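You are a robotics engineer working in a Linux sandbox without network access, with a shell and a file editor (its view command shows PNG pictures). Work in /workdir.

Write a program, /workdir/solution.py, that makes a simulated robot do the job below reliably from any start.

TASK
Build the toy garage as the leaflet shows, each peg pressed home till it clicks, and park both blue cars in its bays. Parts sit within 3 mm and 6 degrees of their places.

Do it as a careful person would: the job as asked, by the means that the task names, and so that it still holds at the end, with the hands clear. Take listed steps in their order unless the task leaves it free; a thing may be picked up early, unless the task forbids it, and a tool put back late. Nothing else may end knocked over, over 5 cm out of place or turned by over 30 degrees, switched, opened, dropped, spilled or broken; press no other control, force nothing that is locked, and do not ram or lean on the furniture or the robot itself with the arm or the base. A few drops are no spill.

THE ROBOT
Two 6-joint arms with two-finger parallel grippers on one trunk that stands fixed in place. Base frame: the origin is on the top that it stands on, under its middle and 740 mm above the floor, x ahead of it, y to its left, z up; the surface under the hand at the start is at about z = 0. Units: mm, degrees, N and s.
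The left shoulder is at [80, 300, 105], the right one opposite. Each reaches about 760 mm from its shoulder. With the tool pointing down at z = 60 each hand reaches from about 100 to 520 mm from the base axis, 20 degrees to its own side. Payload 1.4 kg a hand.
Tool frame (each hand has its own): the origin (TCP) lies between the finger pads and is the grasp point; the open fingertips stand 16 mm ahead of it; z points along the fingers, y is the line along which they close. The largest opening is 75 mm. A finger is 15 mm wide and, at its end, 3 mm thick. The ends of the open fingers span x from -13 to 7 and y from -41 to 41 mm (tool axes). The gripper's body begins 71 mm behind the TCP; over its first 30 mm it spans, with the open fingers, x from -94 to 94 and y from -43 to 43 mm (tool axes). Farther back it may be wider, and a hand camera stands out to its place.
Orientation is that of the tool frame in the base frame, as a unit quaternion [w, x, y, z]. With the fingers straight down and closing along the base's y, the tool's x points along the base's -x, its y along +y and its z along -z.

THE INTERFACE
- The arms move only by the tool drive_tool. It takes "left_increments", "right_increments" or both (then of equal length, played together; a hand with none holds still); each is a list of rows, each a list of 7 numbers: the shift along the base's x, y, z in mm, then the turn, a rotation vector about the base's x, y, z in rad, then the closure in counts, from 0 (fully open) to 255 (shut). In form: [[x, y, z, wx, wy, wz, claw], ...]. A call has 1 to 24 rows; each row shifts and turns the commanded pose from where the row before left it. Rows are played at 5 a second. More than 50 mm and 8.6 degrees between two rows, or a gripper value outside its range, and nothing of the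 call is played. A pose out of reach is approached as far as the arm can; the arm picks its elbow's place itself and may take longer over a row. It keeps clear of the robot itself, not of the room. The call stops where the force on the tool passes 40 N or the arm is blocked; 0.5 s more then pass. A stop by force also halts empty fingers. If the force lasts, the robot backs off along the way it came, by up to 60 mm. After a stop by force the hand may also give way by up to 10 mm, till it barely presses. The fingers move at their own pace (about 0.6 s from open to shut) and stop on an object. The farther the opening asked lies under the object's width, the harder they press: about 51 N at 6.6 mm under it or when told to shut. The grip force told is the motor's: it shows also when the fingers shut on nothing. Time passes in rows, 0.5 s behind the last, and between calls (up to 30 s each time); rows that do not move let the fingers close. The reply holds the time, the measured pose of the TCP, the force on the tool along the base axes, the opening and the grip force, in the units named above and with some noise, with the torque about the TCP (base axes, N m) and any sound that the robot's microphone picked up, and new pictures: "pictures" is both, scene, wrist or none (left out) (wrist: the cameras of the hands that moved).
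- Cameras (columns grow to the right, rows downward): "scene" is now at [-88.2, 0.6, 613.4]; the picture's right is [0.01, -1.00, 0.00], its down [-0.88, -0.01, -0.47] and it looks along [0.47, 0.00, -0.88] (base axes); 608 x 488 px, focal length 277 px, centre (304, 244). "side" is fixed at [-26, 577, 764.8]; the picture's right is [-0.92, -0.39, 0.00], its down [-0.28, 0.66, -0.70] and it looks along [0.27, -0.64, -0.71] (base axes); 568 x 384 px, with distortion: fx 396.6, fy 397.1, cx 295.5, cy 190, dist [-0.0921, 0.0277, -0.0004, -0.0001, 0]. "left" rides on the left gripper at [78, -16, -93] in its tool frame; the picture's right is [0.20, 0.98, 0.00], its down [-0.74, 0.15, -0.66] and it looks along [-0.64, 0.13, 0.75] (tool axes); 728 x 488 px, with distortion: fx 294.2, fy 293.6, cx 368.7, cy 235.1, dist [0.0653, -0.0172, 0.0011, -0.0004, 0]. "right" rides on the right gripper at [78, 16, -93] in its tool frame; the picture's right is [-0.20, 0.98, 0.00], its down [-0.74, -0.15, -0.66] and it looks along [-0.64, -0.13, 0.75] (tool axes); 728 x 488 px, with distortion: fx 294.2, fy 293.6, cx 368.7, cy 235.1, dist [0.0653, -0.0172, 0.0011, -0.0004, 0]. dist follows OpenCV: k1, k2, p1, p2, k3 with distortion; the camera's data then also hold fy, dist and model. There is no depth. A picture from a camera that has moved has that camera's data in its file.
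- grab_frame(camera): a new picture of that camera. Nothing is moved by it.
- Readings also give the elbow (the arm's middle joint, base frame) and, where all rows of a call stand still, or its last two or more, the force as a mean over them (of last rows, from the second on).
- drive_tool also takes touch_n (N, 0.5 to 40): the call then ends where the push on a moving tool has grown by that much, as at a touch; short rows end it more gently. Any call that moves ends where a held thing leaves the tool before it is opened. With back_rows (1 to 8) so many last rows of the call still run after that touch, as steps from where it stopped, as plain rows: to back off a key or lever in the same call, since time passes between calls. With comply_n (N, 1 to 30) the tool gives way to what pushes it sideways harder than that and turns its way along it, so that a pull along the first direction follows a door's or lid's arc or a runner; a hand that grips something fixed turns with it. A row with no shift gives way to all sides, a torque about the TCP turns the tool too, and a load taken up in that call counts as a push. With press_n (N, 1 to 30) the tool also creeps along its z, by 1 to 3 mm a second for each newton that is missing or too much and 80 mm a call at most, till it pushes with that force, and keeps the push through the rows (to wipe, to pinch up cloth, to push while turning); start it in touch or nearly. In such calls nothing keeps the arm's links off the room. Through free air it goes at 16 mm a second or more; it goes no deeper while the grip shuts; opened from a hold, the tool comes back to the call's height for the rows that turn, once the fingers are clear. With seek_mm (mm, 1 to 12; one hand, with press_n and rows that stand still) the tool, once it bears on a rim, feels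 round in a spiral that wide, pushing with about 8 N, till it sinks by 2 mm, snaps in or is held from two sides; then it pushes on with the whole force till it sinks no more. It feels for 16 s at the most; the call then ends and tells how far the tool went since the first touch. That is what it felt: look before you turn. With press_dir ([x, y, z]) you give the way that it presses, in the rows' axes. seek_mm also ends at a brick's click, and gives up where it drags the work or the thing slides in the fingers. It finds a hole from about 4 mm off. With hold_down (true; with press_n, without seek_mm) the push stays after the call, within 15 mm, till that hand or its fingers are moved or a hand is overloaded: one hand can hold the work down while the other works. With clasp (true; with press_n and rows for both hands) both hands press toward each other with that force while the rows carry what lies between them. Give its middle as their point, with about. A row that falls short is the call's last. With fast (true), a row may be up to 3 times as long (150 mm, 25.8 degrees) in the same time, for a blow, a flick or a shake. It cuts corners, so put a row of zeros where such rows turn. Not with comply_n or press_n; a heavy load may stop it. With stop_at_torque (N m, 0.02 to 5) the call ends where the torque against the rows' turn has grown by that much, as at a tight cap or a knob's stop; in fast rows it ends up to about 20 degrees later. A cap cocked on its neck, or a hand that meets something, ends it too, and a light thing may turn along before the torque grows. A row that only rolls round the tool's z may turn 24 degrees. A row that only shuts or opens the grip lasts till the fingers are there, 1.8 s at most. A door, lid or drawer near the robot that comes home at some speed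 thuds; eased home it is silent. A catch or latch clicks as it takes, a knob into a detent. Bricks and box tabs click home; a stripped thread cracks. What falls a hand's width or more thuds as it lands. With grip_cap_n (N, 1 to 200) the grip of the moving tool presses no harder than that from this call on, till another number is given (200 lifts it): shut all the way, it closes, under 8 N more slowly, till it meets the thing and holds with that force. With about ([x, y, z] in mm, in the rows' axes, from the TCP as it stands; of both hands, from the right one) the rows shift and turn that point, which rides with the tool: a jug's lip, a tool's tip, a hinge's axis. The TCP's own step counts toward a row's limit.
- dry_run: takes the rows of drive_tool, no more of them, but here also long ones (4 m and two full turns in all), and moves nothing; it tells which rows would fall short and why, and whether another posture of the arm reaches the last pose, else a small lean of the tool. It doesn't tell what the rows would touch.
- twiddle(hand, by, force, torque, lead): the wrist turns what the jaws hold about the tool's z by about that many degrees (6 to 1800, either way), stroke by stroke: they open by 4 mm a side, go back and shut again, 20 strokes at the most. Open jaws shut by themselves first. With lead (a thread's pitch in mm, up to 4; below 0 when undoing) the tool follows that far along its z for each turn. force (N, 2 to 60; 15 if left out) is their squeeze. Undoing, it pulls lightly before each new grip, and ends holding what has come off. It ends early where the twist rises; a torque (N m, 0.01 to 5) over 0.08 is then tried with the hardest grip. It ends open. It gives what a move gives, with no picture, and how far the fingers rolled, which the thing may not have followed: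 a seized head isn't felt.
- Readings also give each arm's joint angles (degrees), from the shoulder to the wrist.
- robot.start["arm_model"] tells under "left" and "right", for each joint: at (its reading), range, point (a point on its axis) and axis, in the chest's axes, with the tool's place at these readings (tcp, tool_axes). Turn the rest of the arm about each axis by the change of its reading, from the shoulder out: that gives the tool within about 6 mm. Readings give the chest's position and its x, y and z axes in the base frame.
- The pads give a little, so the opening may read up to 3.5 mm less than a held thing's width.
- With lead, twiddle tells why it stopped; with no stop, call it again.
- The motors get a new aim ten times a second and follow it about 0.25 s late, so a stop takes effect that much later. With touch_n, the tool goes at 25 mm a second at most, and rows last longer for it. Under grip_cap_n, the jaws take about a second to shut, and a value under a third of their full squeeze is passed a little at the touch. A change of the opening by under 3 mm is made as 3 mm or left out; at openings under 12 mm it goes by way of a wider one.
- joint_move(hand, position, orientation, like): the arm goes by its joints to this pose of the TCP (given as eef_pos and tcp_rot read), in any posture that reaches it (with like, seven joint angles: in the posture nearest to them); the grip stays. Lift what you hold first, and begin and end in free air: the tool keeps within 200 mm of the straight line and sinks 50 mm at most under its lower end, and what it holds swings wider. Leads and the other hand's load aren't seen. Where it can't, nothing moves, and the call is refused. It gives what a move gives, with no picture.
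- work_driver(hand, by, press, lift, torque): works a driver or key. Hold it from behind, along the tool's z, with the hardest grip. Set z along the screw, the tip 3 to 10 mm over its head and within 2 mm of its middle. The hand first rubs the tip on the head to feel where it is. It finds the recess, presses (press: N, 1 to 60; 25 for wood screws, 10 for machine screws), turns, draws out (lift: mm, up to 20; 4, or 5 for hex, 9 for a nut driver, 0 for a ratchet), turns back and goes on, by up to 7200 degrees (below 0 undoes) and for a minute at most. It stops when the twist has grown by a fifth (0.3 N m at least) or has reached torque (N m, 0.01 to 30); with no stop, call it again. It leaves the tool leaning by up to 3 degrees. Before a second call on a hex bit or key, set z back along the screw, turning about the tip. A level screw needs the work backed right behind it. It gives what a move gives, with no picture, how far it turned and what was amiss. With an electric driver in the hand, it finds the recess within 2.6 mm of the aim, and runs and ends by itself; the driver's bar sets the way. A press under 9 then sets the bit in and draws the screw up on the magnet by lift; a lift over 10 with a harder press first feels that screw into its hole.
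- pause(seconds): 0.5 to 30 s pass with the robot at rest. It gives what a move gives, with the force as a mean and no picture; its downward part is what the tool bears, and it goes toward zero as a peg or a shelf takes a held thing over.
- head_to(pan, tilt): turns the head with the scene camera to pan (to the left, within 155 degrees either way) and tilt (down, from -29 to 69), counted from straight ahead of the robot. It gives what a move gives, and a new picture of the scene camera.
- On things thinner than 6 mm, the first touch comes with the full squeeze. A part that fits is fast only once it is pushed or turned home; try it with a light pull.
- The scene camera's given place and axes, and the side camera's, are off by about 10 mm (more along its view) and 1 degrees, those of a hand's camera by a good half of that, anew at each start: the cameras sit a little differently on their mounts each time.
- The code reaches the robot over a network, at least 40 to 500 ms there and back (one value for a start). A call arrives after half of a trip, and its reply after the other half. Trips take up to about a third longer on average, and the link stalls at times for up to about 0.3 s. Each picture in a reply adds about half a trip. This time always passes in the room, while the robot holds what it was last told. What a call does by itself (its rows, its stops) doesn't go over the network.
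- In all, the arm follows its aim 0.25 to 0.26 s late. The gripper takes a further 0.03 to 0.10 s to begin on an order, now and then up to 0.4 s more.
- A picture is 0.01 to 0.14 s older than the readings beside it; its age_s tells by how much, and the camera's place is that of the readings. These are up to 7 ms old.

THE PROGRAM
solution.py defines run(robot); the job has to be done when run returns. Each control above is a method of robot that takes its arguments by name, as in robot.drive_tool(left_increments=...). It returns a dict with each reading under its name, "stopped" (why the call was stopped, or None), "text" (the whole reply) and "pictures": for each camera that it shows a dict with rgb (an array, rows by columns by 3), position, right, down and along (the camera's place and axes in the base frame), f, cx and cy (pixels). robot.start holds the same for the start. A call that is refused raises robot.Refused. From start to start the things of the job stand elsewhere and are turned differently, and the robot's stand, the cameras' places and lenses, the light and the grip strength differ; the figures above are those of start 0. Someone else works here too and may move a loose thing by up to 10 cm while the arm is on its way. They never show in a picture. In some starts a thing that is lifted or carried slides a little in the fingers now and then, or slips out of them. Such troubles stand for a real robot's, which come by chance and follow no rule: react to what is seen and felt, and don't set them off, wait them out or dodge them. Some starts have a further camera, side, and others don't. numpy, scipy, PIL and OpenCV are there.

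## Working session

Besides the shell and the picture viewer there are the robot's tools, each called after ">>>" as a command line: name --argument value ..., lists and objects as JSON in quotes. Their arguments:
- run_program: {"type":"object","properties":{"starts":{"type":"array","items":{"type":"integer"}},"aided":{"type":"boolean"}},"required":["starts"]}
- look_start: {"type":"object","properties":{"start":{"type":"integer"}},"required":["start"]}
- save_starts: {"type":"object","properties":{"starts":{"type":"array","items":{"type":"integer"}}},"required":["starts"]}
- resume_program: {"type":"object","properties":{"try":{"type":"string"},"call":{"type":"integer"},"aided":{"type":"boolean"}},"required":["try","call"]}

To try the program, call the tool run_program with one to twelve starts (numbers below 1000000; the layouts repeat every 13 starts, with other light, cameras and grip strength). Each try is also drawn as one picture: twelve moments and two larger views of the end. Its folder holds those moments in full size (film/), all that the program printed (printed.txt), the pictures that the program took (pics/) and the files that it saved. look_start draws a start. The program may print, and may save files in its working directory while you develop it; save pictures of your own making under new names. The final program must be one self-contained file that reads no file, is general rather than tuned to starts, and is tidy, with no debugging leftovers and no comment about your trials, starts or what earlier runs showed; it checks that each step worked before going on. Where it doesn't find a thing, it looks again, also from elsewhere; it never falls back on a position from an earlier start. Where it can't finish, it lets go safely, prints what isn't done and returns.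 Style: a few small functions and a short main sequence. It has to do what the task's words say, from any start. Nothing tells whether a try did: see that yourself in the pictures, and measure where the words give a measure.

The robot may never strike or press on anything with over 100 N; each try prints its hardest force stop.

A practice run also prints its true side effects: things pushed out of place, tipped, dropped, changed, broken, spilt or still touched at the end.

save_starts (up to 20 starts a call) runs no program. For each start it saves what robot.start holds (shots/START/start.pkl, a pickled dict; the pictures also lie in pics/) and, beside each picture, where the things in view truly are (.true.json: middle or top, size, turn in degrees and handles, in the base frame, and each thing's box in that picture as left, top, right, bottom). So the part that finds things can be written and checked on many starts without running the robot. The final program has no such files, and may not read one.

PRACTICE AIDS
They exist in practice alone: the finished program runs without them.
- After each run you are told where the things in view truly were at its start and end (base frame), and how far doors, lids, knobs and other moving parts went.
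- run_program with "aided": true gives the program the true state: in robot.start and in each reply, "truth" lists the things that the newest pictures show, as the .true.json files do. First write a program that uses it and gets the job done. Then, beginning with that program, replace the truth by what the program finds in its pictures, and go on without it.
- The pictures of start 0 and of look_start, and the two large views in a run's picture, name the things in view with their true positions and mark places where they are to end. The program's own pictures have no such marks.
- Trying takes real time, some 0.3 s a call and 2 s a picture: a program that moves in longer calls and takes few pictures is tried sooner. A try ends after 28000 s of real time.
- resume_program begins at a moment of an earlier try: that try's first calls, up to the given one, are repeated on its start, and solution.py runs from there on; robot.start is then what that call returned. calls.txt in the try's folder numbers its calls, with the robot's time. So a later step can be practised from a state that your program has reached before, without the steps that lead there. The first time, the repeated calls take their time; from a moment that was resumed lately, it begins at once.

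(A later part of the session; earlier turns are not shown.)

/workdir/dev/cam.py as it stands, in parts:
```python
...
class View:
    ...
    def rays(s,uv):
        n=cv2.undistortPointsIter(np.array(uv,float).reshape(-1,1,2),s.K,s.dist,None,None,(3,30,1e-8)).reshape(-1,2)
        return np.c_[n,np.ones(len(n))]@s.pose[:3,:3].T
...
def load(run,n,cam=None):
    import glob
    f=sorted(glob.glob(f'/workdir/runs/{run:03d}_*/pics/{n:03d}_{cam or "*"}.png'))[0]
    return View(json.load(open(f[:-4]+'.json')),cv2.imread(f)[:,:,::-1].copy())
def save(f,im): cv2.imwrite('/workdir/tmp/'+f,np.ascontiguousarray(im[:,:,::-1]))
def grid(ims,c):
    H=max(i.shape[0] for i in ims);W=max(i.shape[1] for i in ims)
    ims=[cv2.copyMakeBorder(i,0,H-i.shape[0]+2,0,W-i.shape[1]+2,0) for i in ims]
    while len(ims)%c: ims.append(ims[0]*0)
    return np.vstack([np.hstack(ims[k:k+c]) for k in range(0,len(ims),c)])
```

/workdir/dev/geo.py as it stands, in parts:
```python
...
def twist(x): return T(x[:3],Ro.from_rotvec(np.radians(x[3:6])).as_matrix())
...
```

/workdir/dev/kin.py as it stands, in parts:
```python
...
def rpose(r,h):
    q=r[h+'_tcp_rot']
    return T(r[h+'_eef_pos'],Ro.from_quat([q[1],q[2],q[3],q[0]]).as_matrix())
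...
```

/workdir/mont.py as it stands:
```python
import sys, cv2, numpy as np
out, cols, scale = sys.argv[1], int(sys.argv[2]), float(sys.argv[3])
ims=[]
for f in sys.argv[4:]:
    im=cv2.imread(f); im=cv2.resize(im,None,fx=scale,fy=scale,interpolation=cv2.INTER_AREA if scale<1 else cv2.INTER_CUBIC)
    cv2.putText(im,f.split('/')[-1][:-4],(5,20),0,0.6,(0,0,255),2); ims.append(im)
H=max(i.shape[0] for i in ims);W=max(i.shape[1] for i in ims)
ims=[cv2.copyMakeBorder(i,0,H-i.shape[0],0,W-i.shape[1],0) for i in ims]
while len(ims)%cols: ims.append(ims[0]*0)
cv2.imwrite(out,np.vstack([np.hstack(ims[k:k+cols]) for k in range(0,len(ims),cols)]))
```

```bash
cd /workdir && python mont.py tmp/m.png 2 1.3 start0/pics/000_scene.png start0/pics/000_side.png start0/pics/000_left.png start0/pics/000_right.png && cat shots/0/pics/000_scene.true.json | head -c 2500; ls shots/0/pics; cat dev/t4.py dev/t5.py
```

```text
{"time_s": 0.0, "things": [{"name": "garage base", "centre": [253.0, -2.0, 12.0], "size": [280.0, 170.0, 24.0], "yaw": 46.0, "tilt": 0, "foot_top_z": [0.0, 24.0], "box": [247, 194, 372, 306]}, {"name": "parking deck", "centre": [399.0, 291.0, 25.0], "size": [150.0, 164.0, 22.0], "yaw": -90.0, "tilt": 0, "foot_top_z": [14.0, 36.0], "box": [167, 173, 232, 222]}, {"name": "mini coupe", "centre": [240.0, -250.0, 17.0], "size": [66.0, 32.0, 26.0], "yaw": -90.0, "tilt": 0, "foot_top_z": [4.0, 30.0], "box": [393, 241, 422, 255]}, {"name": "mini coupe", "centre": [242.0, -386.0, 17.0], "size": [66.0, 32.0, 26.0], "yaw": -132.0, "tilt": 0, "foot_top_z": [4.0, 30.0], "box": [447, 236, 467, 254]}, {"name": "fuel pump", "centre": [361.0, -336.0, 12.0], "size": [27.0, 16.0, 45.0], "yaw": -78.0, "tilt": 89, "foot_top_z": [4.0, 20.0], "box": [423, 200, 439, 217]}, {"name": "fuel pump",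 "centre": [400.0, -392.0, 27.0], "size": [27.0, 16.0, 45.0], "yaw": -90.0, "tilt": 0, "foot_top_z": [4.0, 49.0], "box": [443, 187, 459, 201]}, {"name": "pillar", "centre": [465.0, -218.0, 45.0], "size": [18.0, 18.0, 82.0], "yaw": -90.0, "tilt": 0, "foot_top_z": [4.0, 86.0], "box": [378, 160, 391, 184]}, {"name": "pillar", "centre": [465.0, -276.0, 45.0], "size": [18.0, 18.0, 82.0], "yaw": -90.0, "tilt": 0, "foot_top_z": [4.0, 86.0], "box": [398, 161, 410, 184]}, {"name": "pillar", "centre": [465.0, -334.0, 45.0], "size": [18.0, 18.0, 82.0], "yaw": -90.0, "tilt": 0, "foot_top_z": [4.0, 86.0], "box": [418, 160, 435, 184]}, {"name": "pillar", "centre": [465.0, -392.0, 45.0], "size": [18.0, 18.0, 82.0], "yaw": -90.0, "tilt": 0, "foot_top_z": [4.0, 86.0], "box": [438, 166, 456, 184]}, {"name": "garage ramp", "centre": [254.0, 289.0, 45.0], "size": [121.0, 48.0, 82.0], "yaw": -90.0, "tilt": 0, "foot_top_z": [4.0, 86.0], "box": [152, 219, 219, 253]}, {"name": "lamp post", "centre": [400.0, -218.0, 38.0], "size": [15.0, 15.0, 67.0], "yaw": -90.0, "tilt": 0, "foot_top_z": [4.0, 71.0], "box": [382, 182, 394, 201]}, {"name": "lamp post", "centre": [400.0, -276.0, 38.0], "size": [15.0, 15.0, 67.0], "yaw": -90.0, "tilt": 0, "foot_top_z": [4.0, 71.0], "box": [403, 182, 416, 201]}, {"name": "parking sign", "centre": [330.0, -392.0, 36.0], "size": [13.0, 28.0, 63.0], "yaw": -90.0, "tilt": 0, "foot_top_z": [4.0, 67.0], "box": [450, 201, 467, 223]}, {"name": "railing", "centre": [328.0, -234.0, 9.0], "size": [90.0, 9.0, 24.0], "yaw": 103.0, "tilt": 90, "foot_top_z": [4.0, 13.0], "box": [377, 212, 413, 227]}000_left.json
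000_left.png
000_left.true.json
000_right.json
000_right.png
000_right.true.json
000_scene.json
000_scene.png
000_scene.true.json
000_side.json
000_side.png
000_side.true.json
from geo import *
import pickle
P0={'z': 14, 'bev': 1.5, 'd0': -120.3, 'dp': 29.45, 'dy': 52.8, 'dl': 17.2, 'dw': 3.74, 'ix': -69.7, 'il': 123.5, 'iw': 34.4, 'px0': -122, 'px1': 0, 'py': 68, 'pw': 10, 'pz': 24, 'c': 1.14, 'ch': 1.85, 'fx0': -85, 'fx1': -37, 'fw': 11, 'fd': 5, 'fz': 23, 'rx': 45.4, 'rw': 24, 'rd': 10, 'rz': 23}
m=PM(base,P0,2.5)
tpl=np.zeros((170,280),np.float32)
for k in range(9):
    for s in (-1,1): x=int(140-120.3+29.45*k); y=int(85+s*52.8); tpl[y-2:y+2,x-8:x+9]=1
tpl[68:102,9:132]=.8
tpl=cv2.GaussianBlur(tpl,(0,0),2)
data={}
for s in (0,2,11,6):
    log=pickle.load(open(f'../runs/005_start{s}/log.pkl','rb')); t=[t for t in log[0]['truth'] if t['name']=='garage base'] or [t for r in log for t in r.get('truth',[]) if t['name']=='garage base']
    t=t[0]; B=T(t['centre'][:2]+[0])@rot('z',t['yaw']); out=[]; allv=[]
    for k,r in enumerate(log):
        if 'what' not in r or np.linalg.norm(r['what']-t['centre'])>1 or r['stopped'] or (r['hand']=='right' and s in (2,6)): continue
        h=r['hand']; v=View(r['pictures'][h]); FM(v,h); best=(-1,)
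        for a in np.arange(-6,7,1.5):
            Bq=B@T([0,0,14])@rot('z',a); im=np.log(v.rect(Bq,-180,180,-125,125,1).astype(np.float32).mean(2)+20)
            c=cv2.matchTemplate(im,tpl,cv2.TM_CCOEFF); _,mx,_,l=cv2.minMaxLoc(c-cv2.GaussianBlur(c,(0,0),8))
            if mx>best[0]: best=(mx,Bq@T([l[0]-40,40-l[1],-14]))
        v.pose=B@inv(best[1])@v.pose; o=[dict(m=m,M=B,M0=B,sig=np.ones(6)*.001)]
        for R in (10,8,6,4,3,2): bundle(o,[v],[],R,show=False)
        i,sh,uv,n,sil=samples(m,B,v); d,w=search(v,uv,n,2); good=((np.abs(d)<.5)&(w>0))[m.dec[i]].mean()
        D=v.pose@inv(v.read); q=own(h,r[h+'_joint angles'])
        print(s,h,k,'good %.2f'%good,v.pose[:3,3]-v.read[:3,3],np.degrees(rv(D)),q)
        if good>.6: out.append(dict(h=h,q=q,true=v.pose,read=v.read,tcp=rpose(r,h),cmd=r['cmd'],prev=own(h,log[k-1][h+'_joint angles']),B=B,k=k)); allv.append(v)
    data[s]=out
    if s==11: pickle.dump((allv,B),open('../tmp/bv.pkl','wb'))
pickle.dump(data,open('../tmp/cal.pkl','wb'))
from geo import *
import pickle
data=pickle.load(open('../tmp/cal.pkl','rb'))
MASS=[(1,[0,0,132],1.2),(2,[130,0,50],1.0),(3,[60,0,10],.45),(4,[30,0,0],.4),(5,[90,0,0],.6)]
AX=[2,1,1,1,2,0]
def grav(h,q):
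    F=frames(h,q); t=np.zeros(6)
    for k,c,mm in MASS:
        p=app(F[k],c)
        for j in range(k+1): t[j]+=F[j][:3,AX[j]]@np.cross(p-F[j][:3,3],[0,0,-9.81*mm])/1000
    return t
def fit(D,use,show=True):
    h=D[0]['h']; C0=inv(D[0]['tcp'])@D[0]['read']; G=[grav(h,d['q']) for d in D]
    sig=np.r_[[3]*6,[5,5,5,.6,.6,.6],[.3,.3,.3,1,1,1],[.7]*6,[.3,.3,.1,.05,.05,.3],[.5]*6]*np.repeat(use,6)+1e-9
    def err(x):
        x=x*sig; E=[]
        for d,g in zip(D,G):
            q=d['q']; dirn=np.clip((ik(h,d['cmd'])-q)/.3,-1,1)
            M=fk(h,q+x[:6]+x[12:18]*g+x[18:24]*dirn+x[30:36]*np.tanh(g/.2))@inv(fk(h,q))@d['tcp']@C0@twist(x[6:12])
            t=d['B']@twist(x[24:30])@inv(d['B'])@d['true']
            E.append(np.r_[M[:3,3]-t[:3,3],np.degrees(rv(M@inv(t)))])
        return np.array(E)
    r=least_squares(lambda x:np.r_[(err(x)/[.6,.6,.6,.15,.15,.15]).ravel(),x],np.zeros(36),loss='soft_l1'); E=err(r.x); x=r.x*sig
    print('  use',use,'rms',np.sqrt((E**2).mean(0)),'med',np.median(abs(E),0))
    if show: print('     off',x[:6],'cam',x[6:12],'\n     flex',x[12:18],'lash',x[18:24],'glash',x[30:])
    return E
if __name__=='__main__':
  for s,L in data.items():
    for h in SIDE:
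        D=[d for d in L if d['h']==h]
        if len(D)<8: continue
        print(s,h,len(D))
        fit(D,[1,1,0,0,1,0],False); fit(D,[1,1,1,0,1,0],False); fit(D,[1,1,1,1,1,1])
```

View /workdir/tmp/m.png

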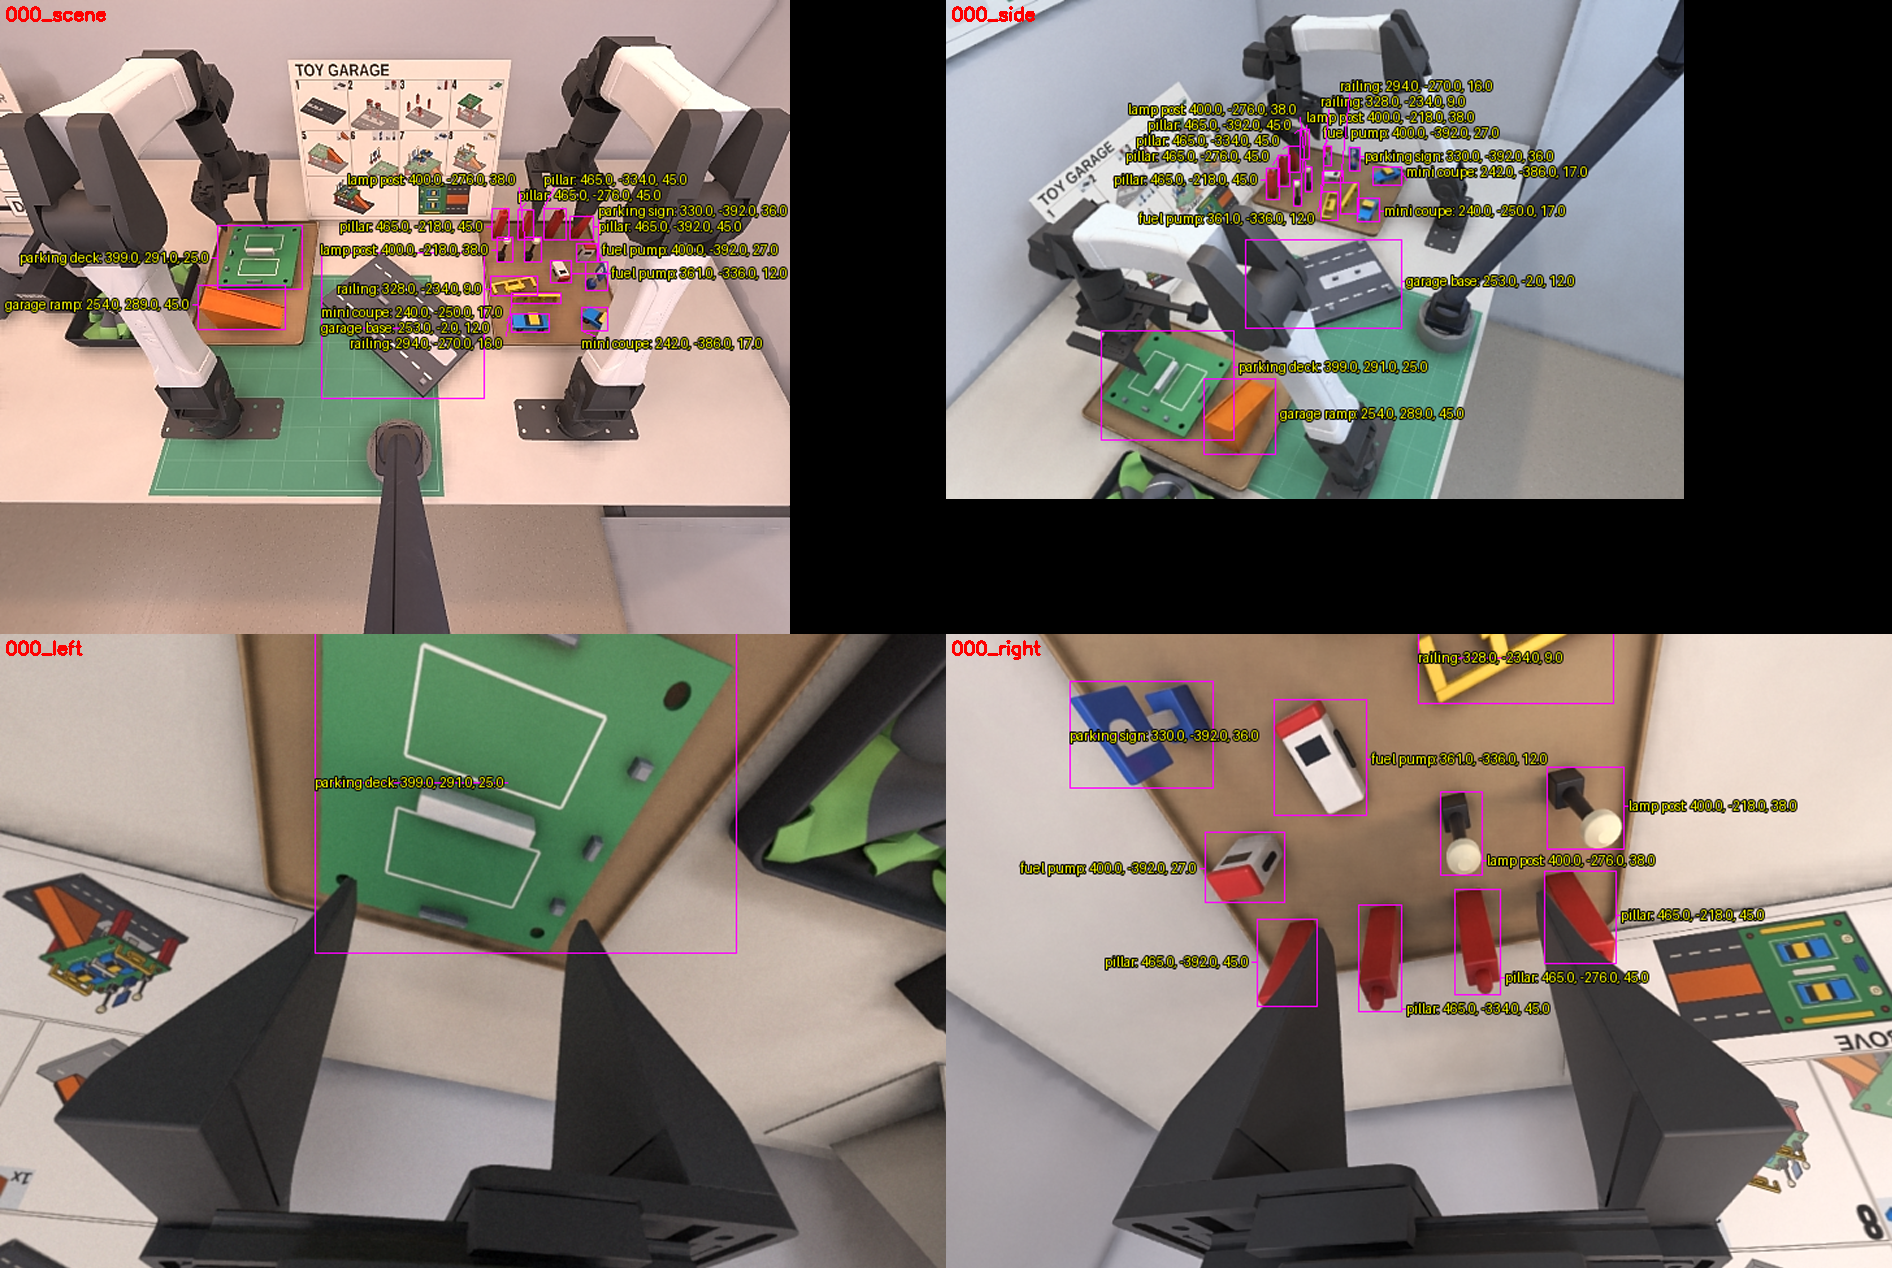

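```bash
cd /workdir && ls runs/004_start0/pics/*.png | tr '\n' ' ' ; python mont.py tmp/m.png 4 0.66 $(ls runs/004_start0/pics/0{37,38,39,4?,50,51,52,53}_right.png 2>/dev/null); python - <<'E'
import json
for t in json.load(open('shots/0/pics/000_scene.true.json'))['things']: print(t['name'],t['centre'],t['size'],t['yaw'],t['tilt'])
E
```

```text
runs/004_start0/pics/000_left.png runs/004_start0/pics/000_right.png runs/004_start0/pics/000_scene.png runs/004_start0/pics/000_side.png runs/004_start0/pics/002_right.png runs/004_start0/pics/003_right.png runs/004_start0/pics/005_right.png runs/004_start0/pics/006_right.png runs/004_start0/pics/011_left.png runs/004_start0/pics/013_left.png runs/004_start0/pics/014_left.png runs/004_start0/pics/015_left.png runs/004_start0/pics/019_left.png runs/004_start0/pics/021_left.png runs/004_start0/pics/022_left.png runs/004_start0/pics/024_left.png runs/004_start0/pics/025_left.png runs/004_start0/pics/027_left.png runs/004_start0/pics/028_left.png runs/004_start0/pics/029_left.png runs/004_start0/pics/033_left.png runs/004_start0/pics/034_left.png runs/004_start0/pics/037_right.png runs/004_start0/pics/038_right.png runs/004_start0/pics/039_right.png runs/004_start0/pics/041_right.png runs/004_start0/pics/042_right.png runs/004_start0/pics/044_right.png runs/004_start0/pics/045_right.png runs/004_start0/pics/047_right.png runs/004_start0/pics/048_right.png runs/004_start0/pics/050_right.png runs/004_start0/pics/051_right.png runs/004_start0/pics/053_right.png runs/004_start0/pics/055_right.png runs/004_start0/pics/056_right.png runs/004_start0/pics/058_right.png runs/004_start0/pics/059_right.png runs/004_start0/pics/060_right.png runs/004_start0/pics/061_right.png runs/004_start0/pics/063_right.png runs/004_start0/pics/064_right.png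 runs/004_start0/pics/066_right.png garage base [253.0, -2.0, 12.0] [280.0, 170.0, 24.0] 46.0 0
parking deck [399.0, 291.0, 25.0] [150.0, 164.0, 22.0] -90.0 0
mini coupe [240.0, -250.0, 17.0] [66.0, 32.0, 26.0] -90.0 0
mini coupe [242.0, -386.0, 17.0] [66.0, 32.0, 26.0] -132.0 0
fuel pump [361.0, -336.0, 12.0] [27.0, 16.0, 45.0] -78.0 89
fuel pump [400.0, -392.0, 27.0] [27.0, 16.0, 45.0] -90.0 0
pillar [465.0, -218.0, 45.0] [18.0, 18.0, 82.0] -90.0 0
pillar [465.0, -276.0, 45.0] [18.0, 18.0, 82.0] -90.0 0
pillar [465.0, -334.0, 45.0] [18.0, 18.0, 82.0] -90.0 0
pillar [465.0, -392.0, 45.0] [18.0, 18.0, 82.0] -90.0 0
garage ramp [254.0, 289.0, 45.0] [121.0, 48.0, 82.0] -90.0 0
lamp post [400.0, -218.0, 38.0] [15.0, 15.0, 67.0] -90.0 0
lamp post [400.0, -276.0, 38.0] [15.0, 15.0, 67.0] -90.0 0
parking sign [330.0, -392.0, 36.0] [13.0, 28.0, 63.0] -90.0 0
railing [328.0, -234.0, 9.0] [90.0, 9.0, 24.0] 103.0 90
railing [294.0, -270.0, 16.0] [90.0, 9.0, 24.0] -90.0 0
```

View /workdir/tmp/m.png

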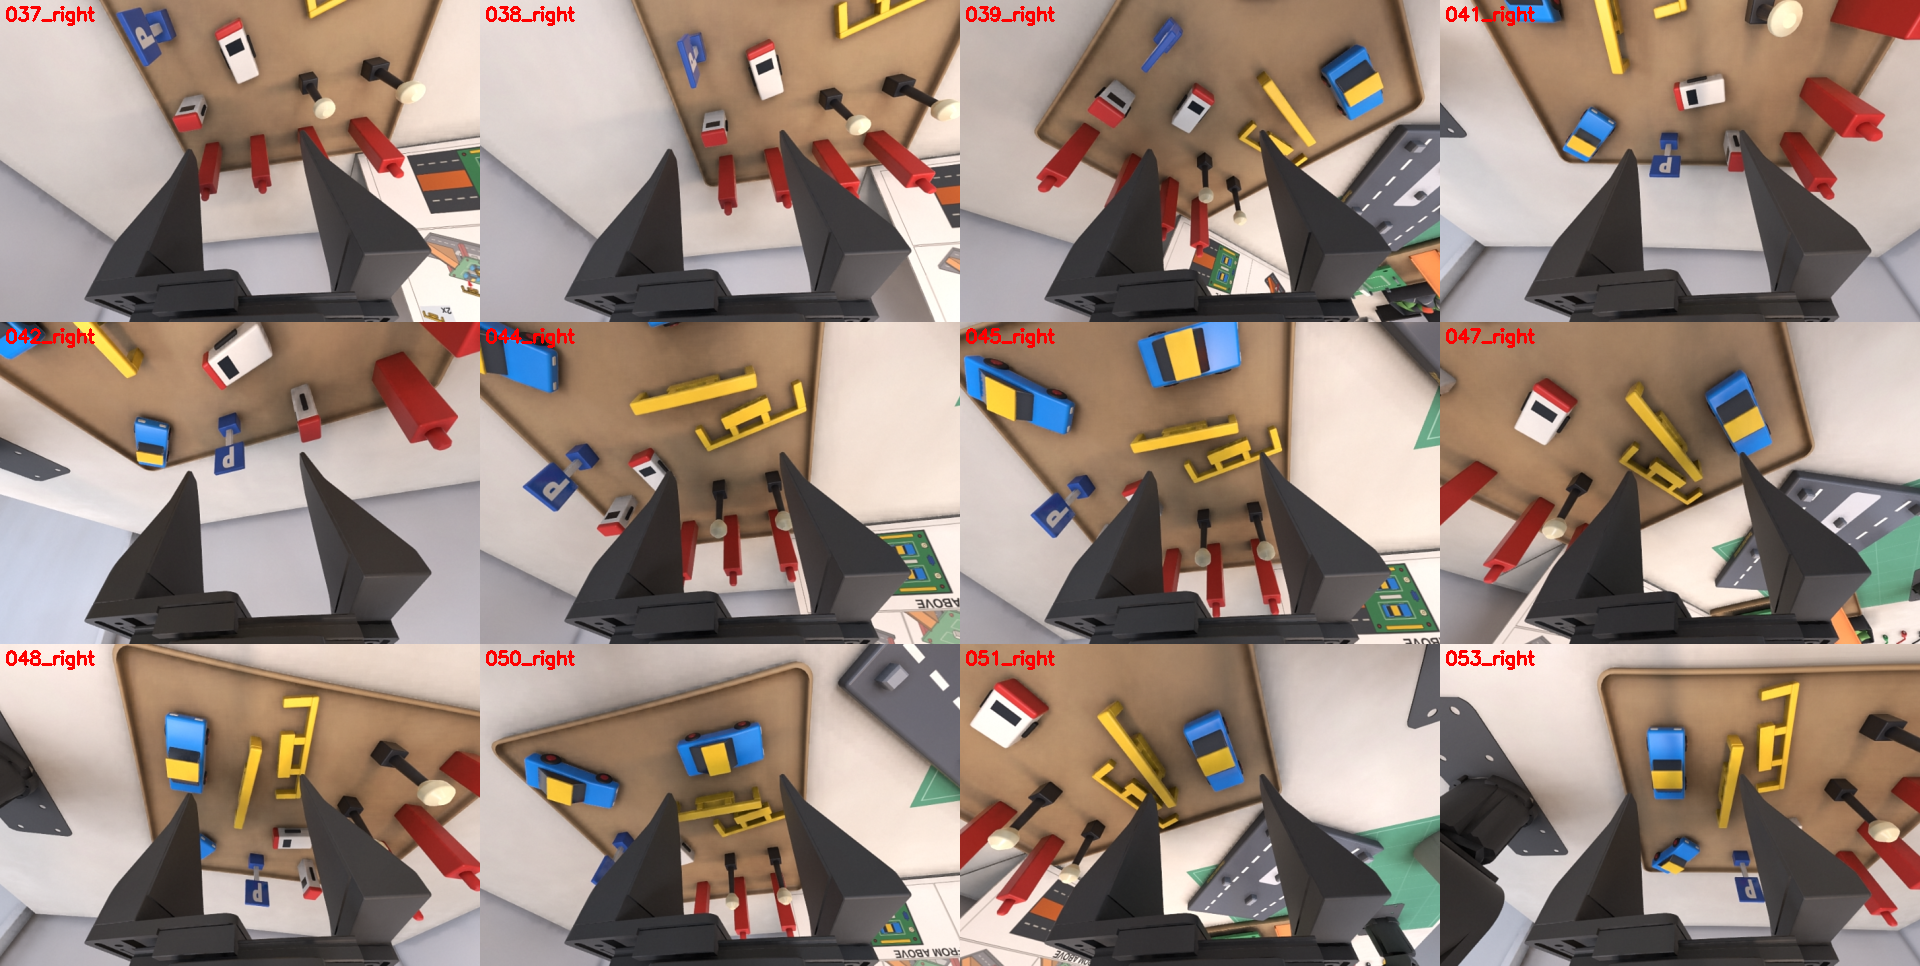

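```bash
cd /workdir/dev && cat > t9.py <<'E'
from cam import *
import pickle
log=pickle.load(open('../runs/005_start11/log.pkl','rb'))
ims=[]
for k,r in enumerate(log):
    if r.get('pictures') and 'hand' in r:
        h=r['hand']
        if h in r['pictures']: print(k,h,r[h+'_gripper_width'],r.get('what'),end=' | ')
sel=[r for r in log if r.get('pictures') and r.get('hand')=='right' and 'right' in r['pictures']]
a=[r for r in sel if r['right_gripper_width']<70]
for r in [sel[0]]+a[:3]:
    im=r['pictures']['right']['rgb'][170:488,120:680]
    im=(255*(im/255.)**.55).astype(np.uint8)
    ims.append(cv2.resize(im,None,fx=1.7,fy=1.7,interpolation=cv2.INTER_CUBIC))
save('m.png',grid(ims,2))
E
python t9.py
```

```text
8 left 74.9 [ 265. -189.   12.] | 9 left 74.9 [ 265. -189.   12.] | 10 left 74.9 [ 265. -189.   12.] | 11 left 74.9 [ 265. -189.   12.] | 12 left 74.9 [ 265. -189.   12.] | 13 left 74.9 [ 265. -189.   12.] | 14 left 74.9 [ 265. -189.   12.] | 15 left 74.9 [ 265. -189.   12.] | 16 left 74.9 [ 265. -189.   12.] | 17 left 74.9 [ 265. -189.   12.] | 18 left 74.9 [ 265. -189.   12.] | 19 left 74.9 [ 265. -189.   12.] | 20 left 74.9 [ 265. -189.   12.] | 21 left 74.9 [ 265. -189.   12.] | 22 left 74.9 [ 265. -189.   12.] | 23 left 74.9 [ 265. -189.   12.] | 24 left 74.9 [400.  90.  25.] | 25 left 74.9 [400.  90.  25.] | 26 left 74.9 [400.  90.  25.] | 27 left 74.9 [243.  96.  28.] | 28 left 74.9 [243.  96.  28.] | 29 left 74.9 [243.  96.  28.] | 30 left 74.9 [243.  96.  28.] | 31 left 46.1 None | 32 left 19.0 None | 33 left 0.0 None | 40 right 74.9 [ 265. -189.   12.] | 41 right 74.9 [ 265. -189.   12.] | 42 right 74.9 [ 265. -189.   12.] | 43 right 74.9 [ 265. -189.   12.] | 44 right 74.9 [ 265. -189.   12.] | 45 right 74.9 [ 265. -189.   12.] | 46 right 74.9 [ 265.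 -189.   12.] | 47 right 74.9 [ 265. -189.   12.] | 48 right 74.9 [ 265. -189.   12.] | 49 right 74.9 [ 265. -189.   12.] | 52 right 74.9 [ 265. -189.   12.] | 53 right 74.9 [ 265. -189.   12.] | 54 right 74.9 [ 265. -189.   12.] | 55 right 74.9 [ 265. -189.   12.] | 56 right 74.9 [ 265. -189.   12.] | 57 right 74.9 [ 265. -189.   12.] | 58 right 74.9 [ 376.67 -495.33   37.33] | 59 right 74.9 [ 376.67 -495.33   37.33] | 60 right 74.9 [ 376.67 -495.33   37.33] | 61 right 74.9 [ 226.67 -495.33   17.33] | 62 right 74.9 [ 226.67 -495.33   17.33] | 65 right 74.9 [ 226.67 -495.33   17.33] | 66 right 46.1 None | 67 right 19.0 None | 68 right 0.0 None | 
```

View /workdir/tmp/m.png

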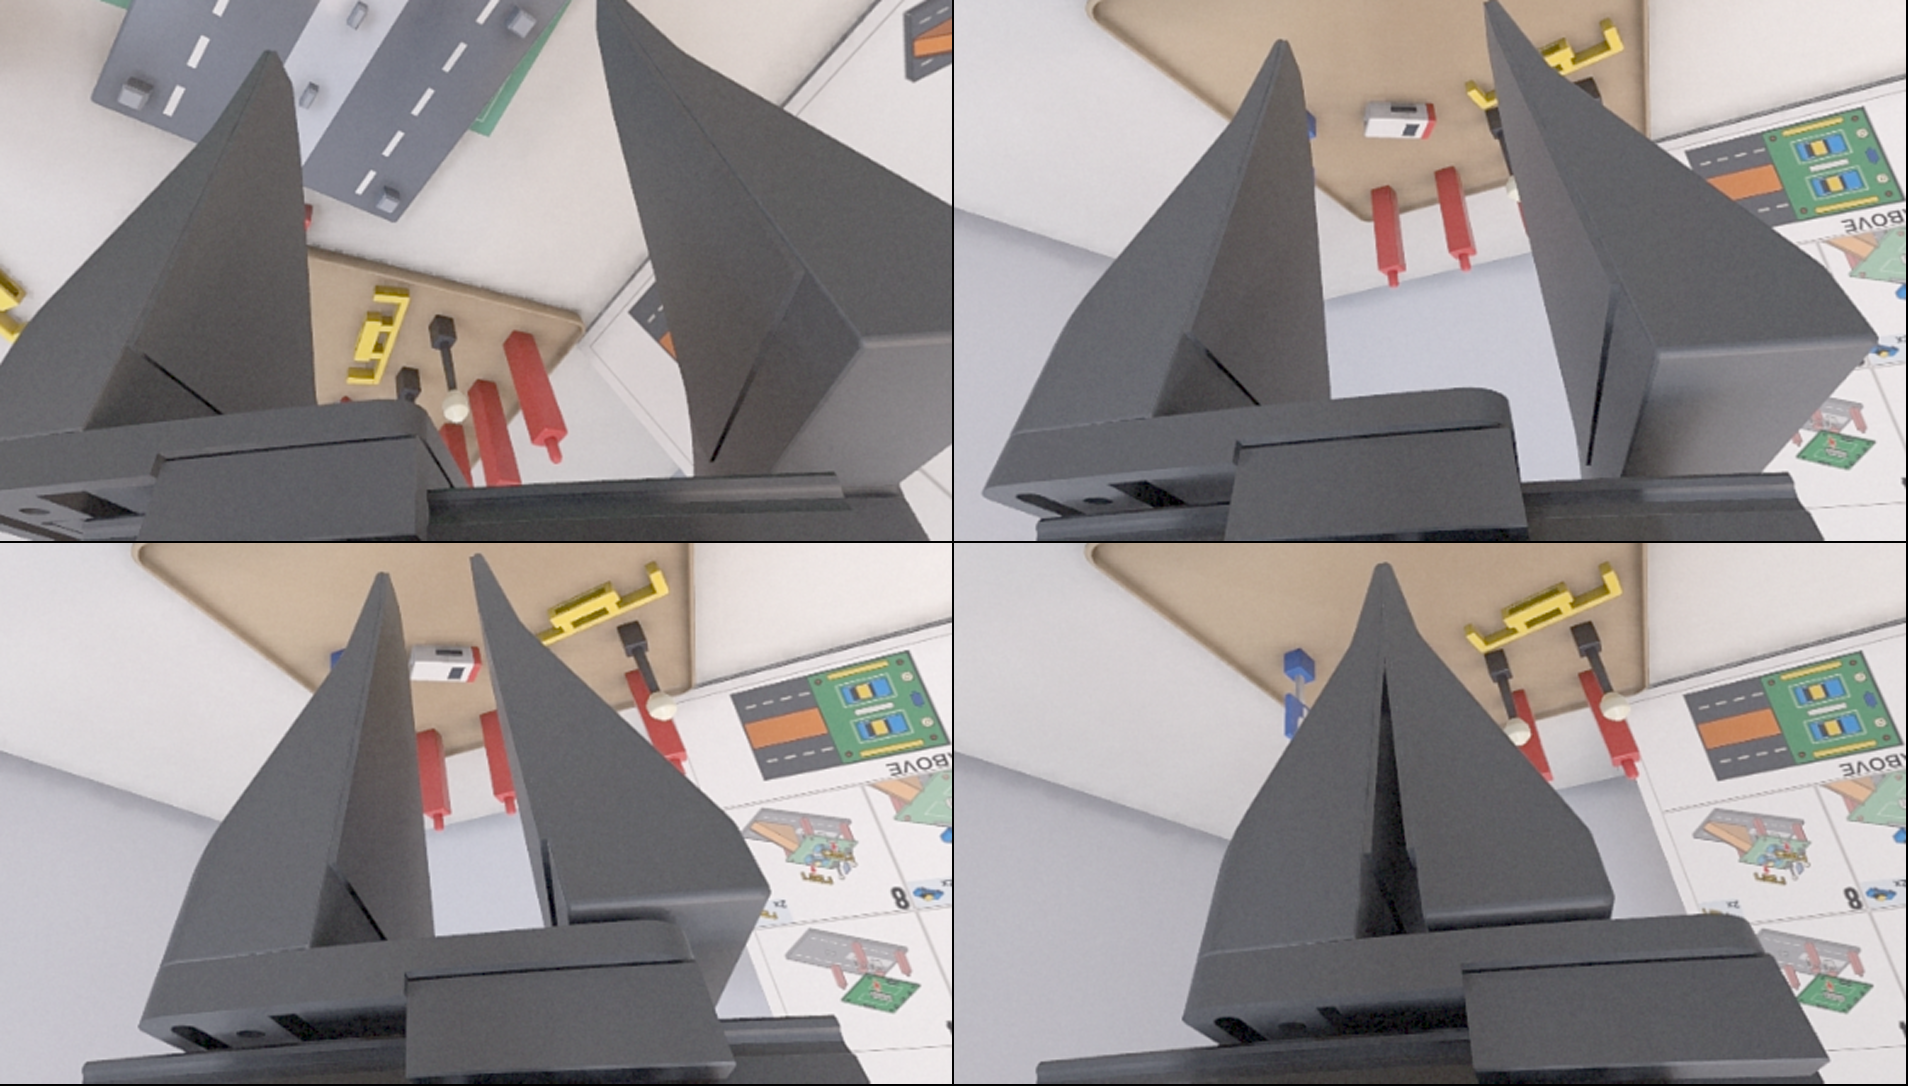

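```bash
cd /workdir/dev && cat > t10.py <<'E'
from geo import *
import pickle, t5
from scipy.optimize import least_squares
# mount from kinematic calibration
mounts={}
for s,L in t5.data.items():
    for h in SIDE:
        D=[d for d in L if d['h']==h]
        if len(D)<8: continue
        C0=inv(D[0]['tcp'])@D[0]['read']
        sig=np.r_[[3]*6,[5,5,5,.6,.6,.6],[.3,.3,.1,.05,.05,.3],[.5,.5,.5,.3,.3,.3]]
        def err(x):
            x=x*sig;E=[]
            for d in D:
                q=d['q']; dirn=np.clip((ik(h,d['cmd'])-q)/.3,-1,1)
                M=fk(h,q+x[:6]+x[12:18]*dirn)@C0@twist(x[6:12]); t=d['B']@twist(x[18:24])@inv(d['B'])@d['true']
                E.append(np.r_[M[:3,3]-t[:3,3],np.degrees(rv(M@inv(t)))])
            return np.array(E)
        r=least_squares(lambda x:np.r_[(err(x)/[.6,.6,.6,.15,.15,.15]).ravel(),x],np.zeros(24),loss='soft_l1'); x=r.x*sig
        C=C0@twist(x[6:12]); mounts[s,h]=C
        print(s,h,'given',C0[:3,3],np.degrees(rv(C0)),'cal',C[:3,3],np.degrees(rv(C)),'off',x[:6])
pickle.dump(mounts,open('../tmp/mounts.pkl','wb'))
for s in range(13):
    r=pickle.load(open(f'../shots/{s}/start.pkl','rb'))
    for h in ['right']:
        v=View(r['pictures'][h]); C0=inv(rpose(r,h))@v.pose
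        print(s,C0[:3,3],np.degrees(rv(C0)),v.f,v.c,v.dist,v.rgb.shape)
ims=[]
for s in range(13):
    r=pickle.load(open(f'../shots/{s}/start.pkl','rb')); ims.append(cv2.resize(r['pictures']['right']['rgb'][150:488,100:700],None,fx=.75,fy=.75))
save('m.png',grid(ims,4))
E
python t10.py
```

```text
0 left given [ 78.32 -16.08 -93.77] [-34.36 -27.83  74.6 ] cal [ 78.47 -12.54 -98.82] [-34.11 -28.38  73.91] off [-0.94 -0.72  2.76 -4.72 -0.76 -5.98]
0 right given [ 76.79  16.95 -94.37] [-29.49 -36.33  96.79] cal [ 84.26  17.13 -93.18] [-29.41 -36.67  96.69] off [-1.1   0.22  0.8   0.1   0.74 -0.2 ]
2 left given [ 77.5  -15.44 -93.64] [-34.4  -27.89  74.58] cal [ 82.52 -17.9  -99.64] [-34.52 -28.59  74.39] off [ 0.53  0.27  0.16  2.02  0.04 -0.4 ]
11 right given [ 77.38  17.05 -95.17] [-29.47 -36.31  96.92] cal [ 67.95  14.08 -91.94] [-29.86 -36.54  97.04] off [-1.2  -1.02  2.22 -1.28  1.29  3.88]
6 left given [ 78.03 -16.41 -93.26] [-34.44 -27.96  74.71] cal [ 79.89 -15.47 -88.99] [-34.92 -28.19  74.64] off [ 0.14  0.15 -0.03  2.75  0.7   0.24]
0 [ 77.66  16.48 -94.49] [-29.66 -36.21  96.73] [294.2 293.6] [368.7 235.1] [ 0.07 -0.02  0.   -0.    0.  ] (488, 728, 3)
1 [ 73.8   15.07 -90.62] [-29.57 -36.24  96.71] [294.2 293.6] [368.7 235.1] [ 0.07 -0.02  0.   -0.    0.  ] (488, 728, 3)
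2 [ 78.16  16.35 -94.82] [-29.4  -36.17  96.81] [294.2 293.6] [368.7 235.1] [ 0.07 -0.02  0.   -0.    0.  ] (488, 728, 3)
3 [ 77.29  16.15 -94.86] [-29.52 -36.14  96.66] [294.2 293.6] [368.7 235.1] [ 0.07 -0.02  0.   -0.    0.  ] (488, 728, 3)
4 [ 76.83  15.74 -94.69] [-29.57 -36.26  96.77] [294.2 293.6] [368.7 235.1] [ 0.07 -0.02  0.   -0.    0.  ] (488, 728, 3)
5 [ 77.09  15.49 -94.81] [-29.51 -36.17  96.73] [294.2 293.6] [368.7 235.1] [ 0.07 -0.02  0.   -0.    0.  ] (488, 728, 3)
6 [ 77.71  15.64 -94.87] [-29.45 -36.2   96.95] [294.2 293.6] [368.7 235.1] [ 0.07 -0.02  0.   -0.    0.  ] (488, 728, 3)
7 [ 77.19  16.14 -95.23] [-29.51 -36.16  96.84] [294.2 293.6] [368.7 235.1] [ 0.07 -0.02  0.   -0.    0.  ] (488, 728, 3)
8 [ 77.83  16.15 -94.61] [-29.58 -36.14  96.85] [294.2 293.6] [368.7 235.1] [ 0.07 -0.02  0.   -0.    0.  ] (488, 728, 3)
9 [ 77.22  16.4  -94.2 ] [-29.4  -36.24  96.93] [294.2 293.6] [368.7 235.1] [ 0.07 -0.02  0.   -0.    0.  ] (488, 728, 3)
10 [ 77.84  16.35 -94.81] [-29.43 -36.1   96.84] [294.2 293.6] [368.7 235.1] [ 0.07 -0.02  0.   -0.    0.  ] (488, 728, 3)
11 [ 77.    16.21 -95.03] [-29.44 -36.3   96.84] [294.2 293.6] [368.7 235.1] [ 0.07 -0.02  0.   -0.    0.  ] (488, 728, 3)
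12 [ 77.94  15.75 -94.69] [-29.38 -36.41  96.75] [294.2 293.6] [368.7 235.1] [ 0.07 -0.02  0.   -0.    0.  ] (488, 728, 3)
```

View /workdir/tmp/m.png

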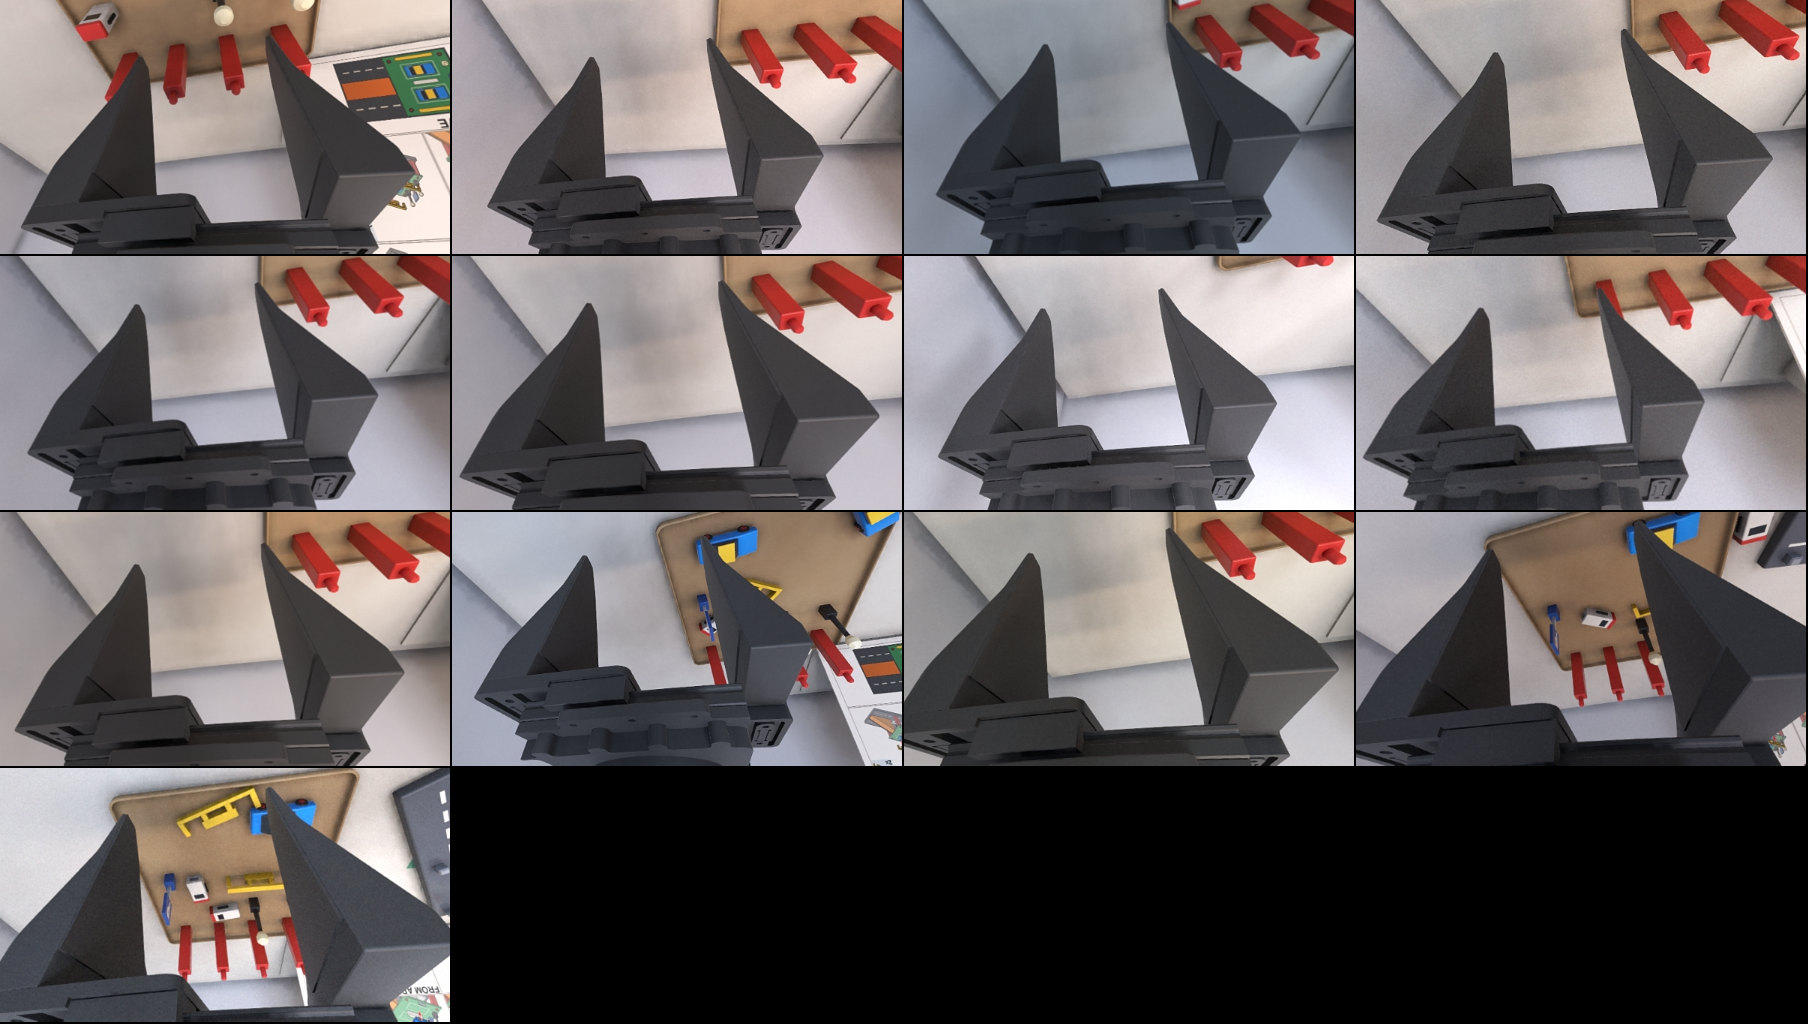

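```bash
cd /workdir/dev && cat > t11.py <<'E'
from geo import *
import pickle
mounts=pickle.load(open('../tmp/mounts.pkl','rb'))
W=np.full((900,1800,3),255,np.uint8)
cols=[(255,0,0),(0,160,0),(0,0,255),(200,0,200),(0,0,0)]
for c,((s,h),C) in zip(cols,mounts.items()):
    log=pickle.load(open(f'../runs/005_start{s}/log.pkl','rb'))
    for r in log:
        if r.get('hand')==h and h in r.get('pictures',{}) and 10<r[h+'_gripper_width']<70:
            w=r[h+'_gripper_width']; v=View(r['pictures'][h]); v.pose=C
            g=(cv2.GaussianBlur(v.rgb,(0,0),.7).max(2)<95).astype(np.uint8); g[470:]=1
            n,l=cv2.connectedComponents(g); cs=cv2.findContours((l==l[-1,360]).astype(np.uint8),cv2.RETR_EXTERNAL,cv2.CHAIN_APPROX_NONE)[0][0][:,0]
            d=v.rays(cs); o=C[:3,3]
            P=o+d*((6-o[0])/d[:,0])[:,None]
            for p in P: cv2.circle(W,(int(100+10*(abs(p[1])-w/2)),int(250-10*p[2])),0,c,-1)
            sg=-np.sign(o[1])
            P=o+d*((sg*w/2-o[1])/d[:,1])[:,None]
            for p in P[np.abs(P).max(1)<200]: cv2.circle(W,(int(1500+10*p[0]),int(250-10*p[2])),0,c,-1)
for k in range(-60,30,10): cv2.line(W,(0,250-10*k),(1800,250-10*k),(200,200,200)); cv2.putText(W,str(k),(0,250-10*k),0,.5,(0,0,0))
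for k in range(0,1800,100): cv2.line(W,(k,0),(k,900),(200,200,200))
save('m.png',W)
E
python t11.py
```

```text
(no output)
```

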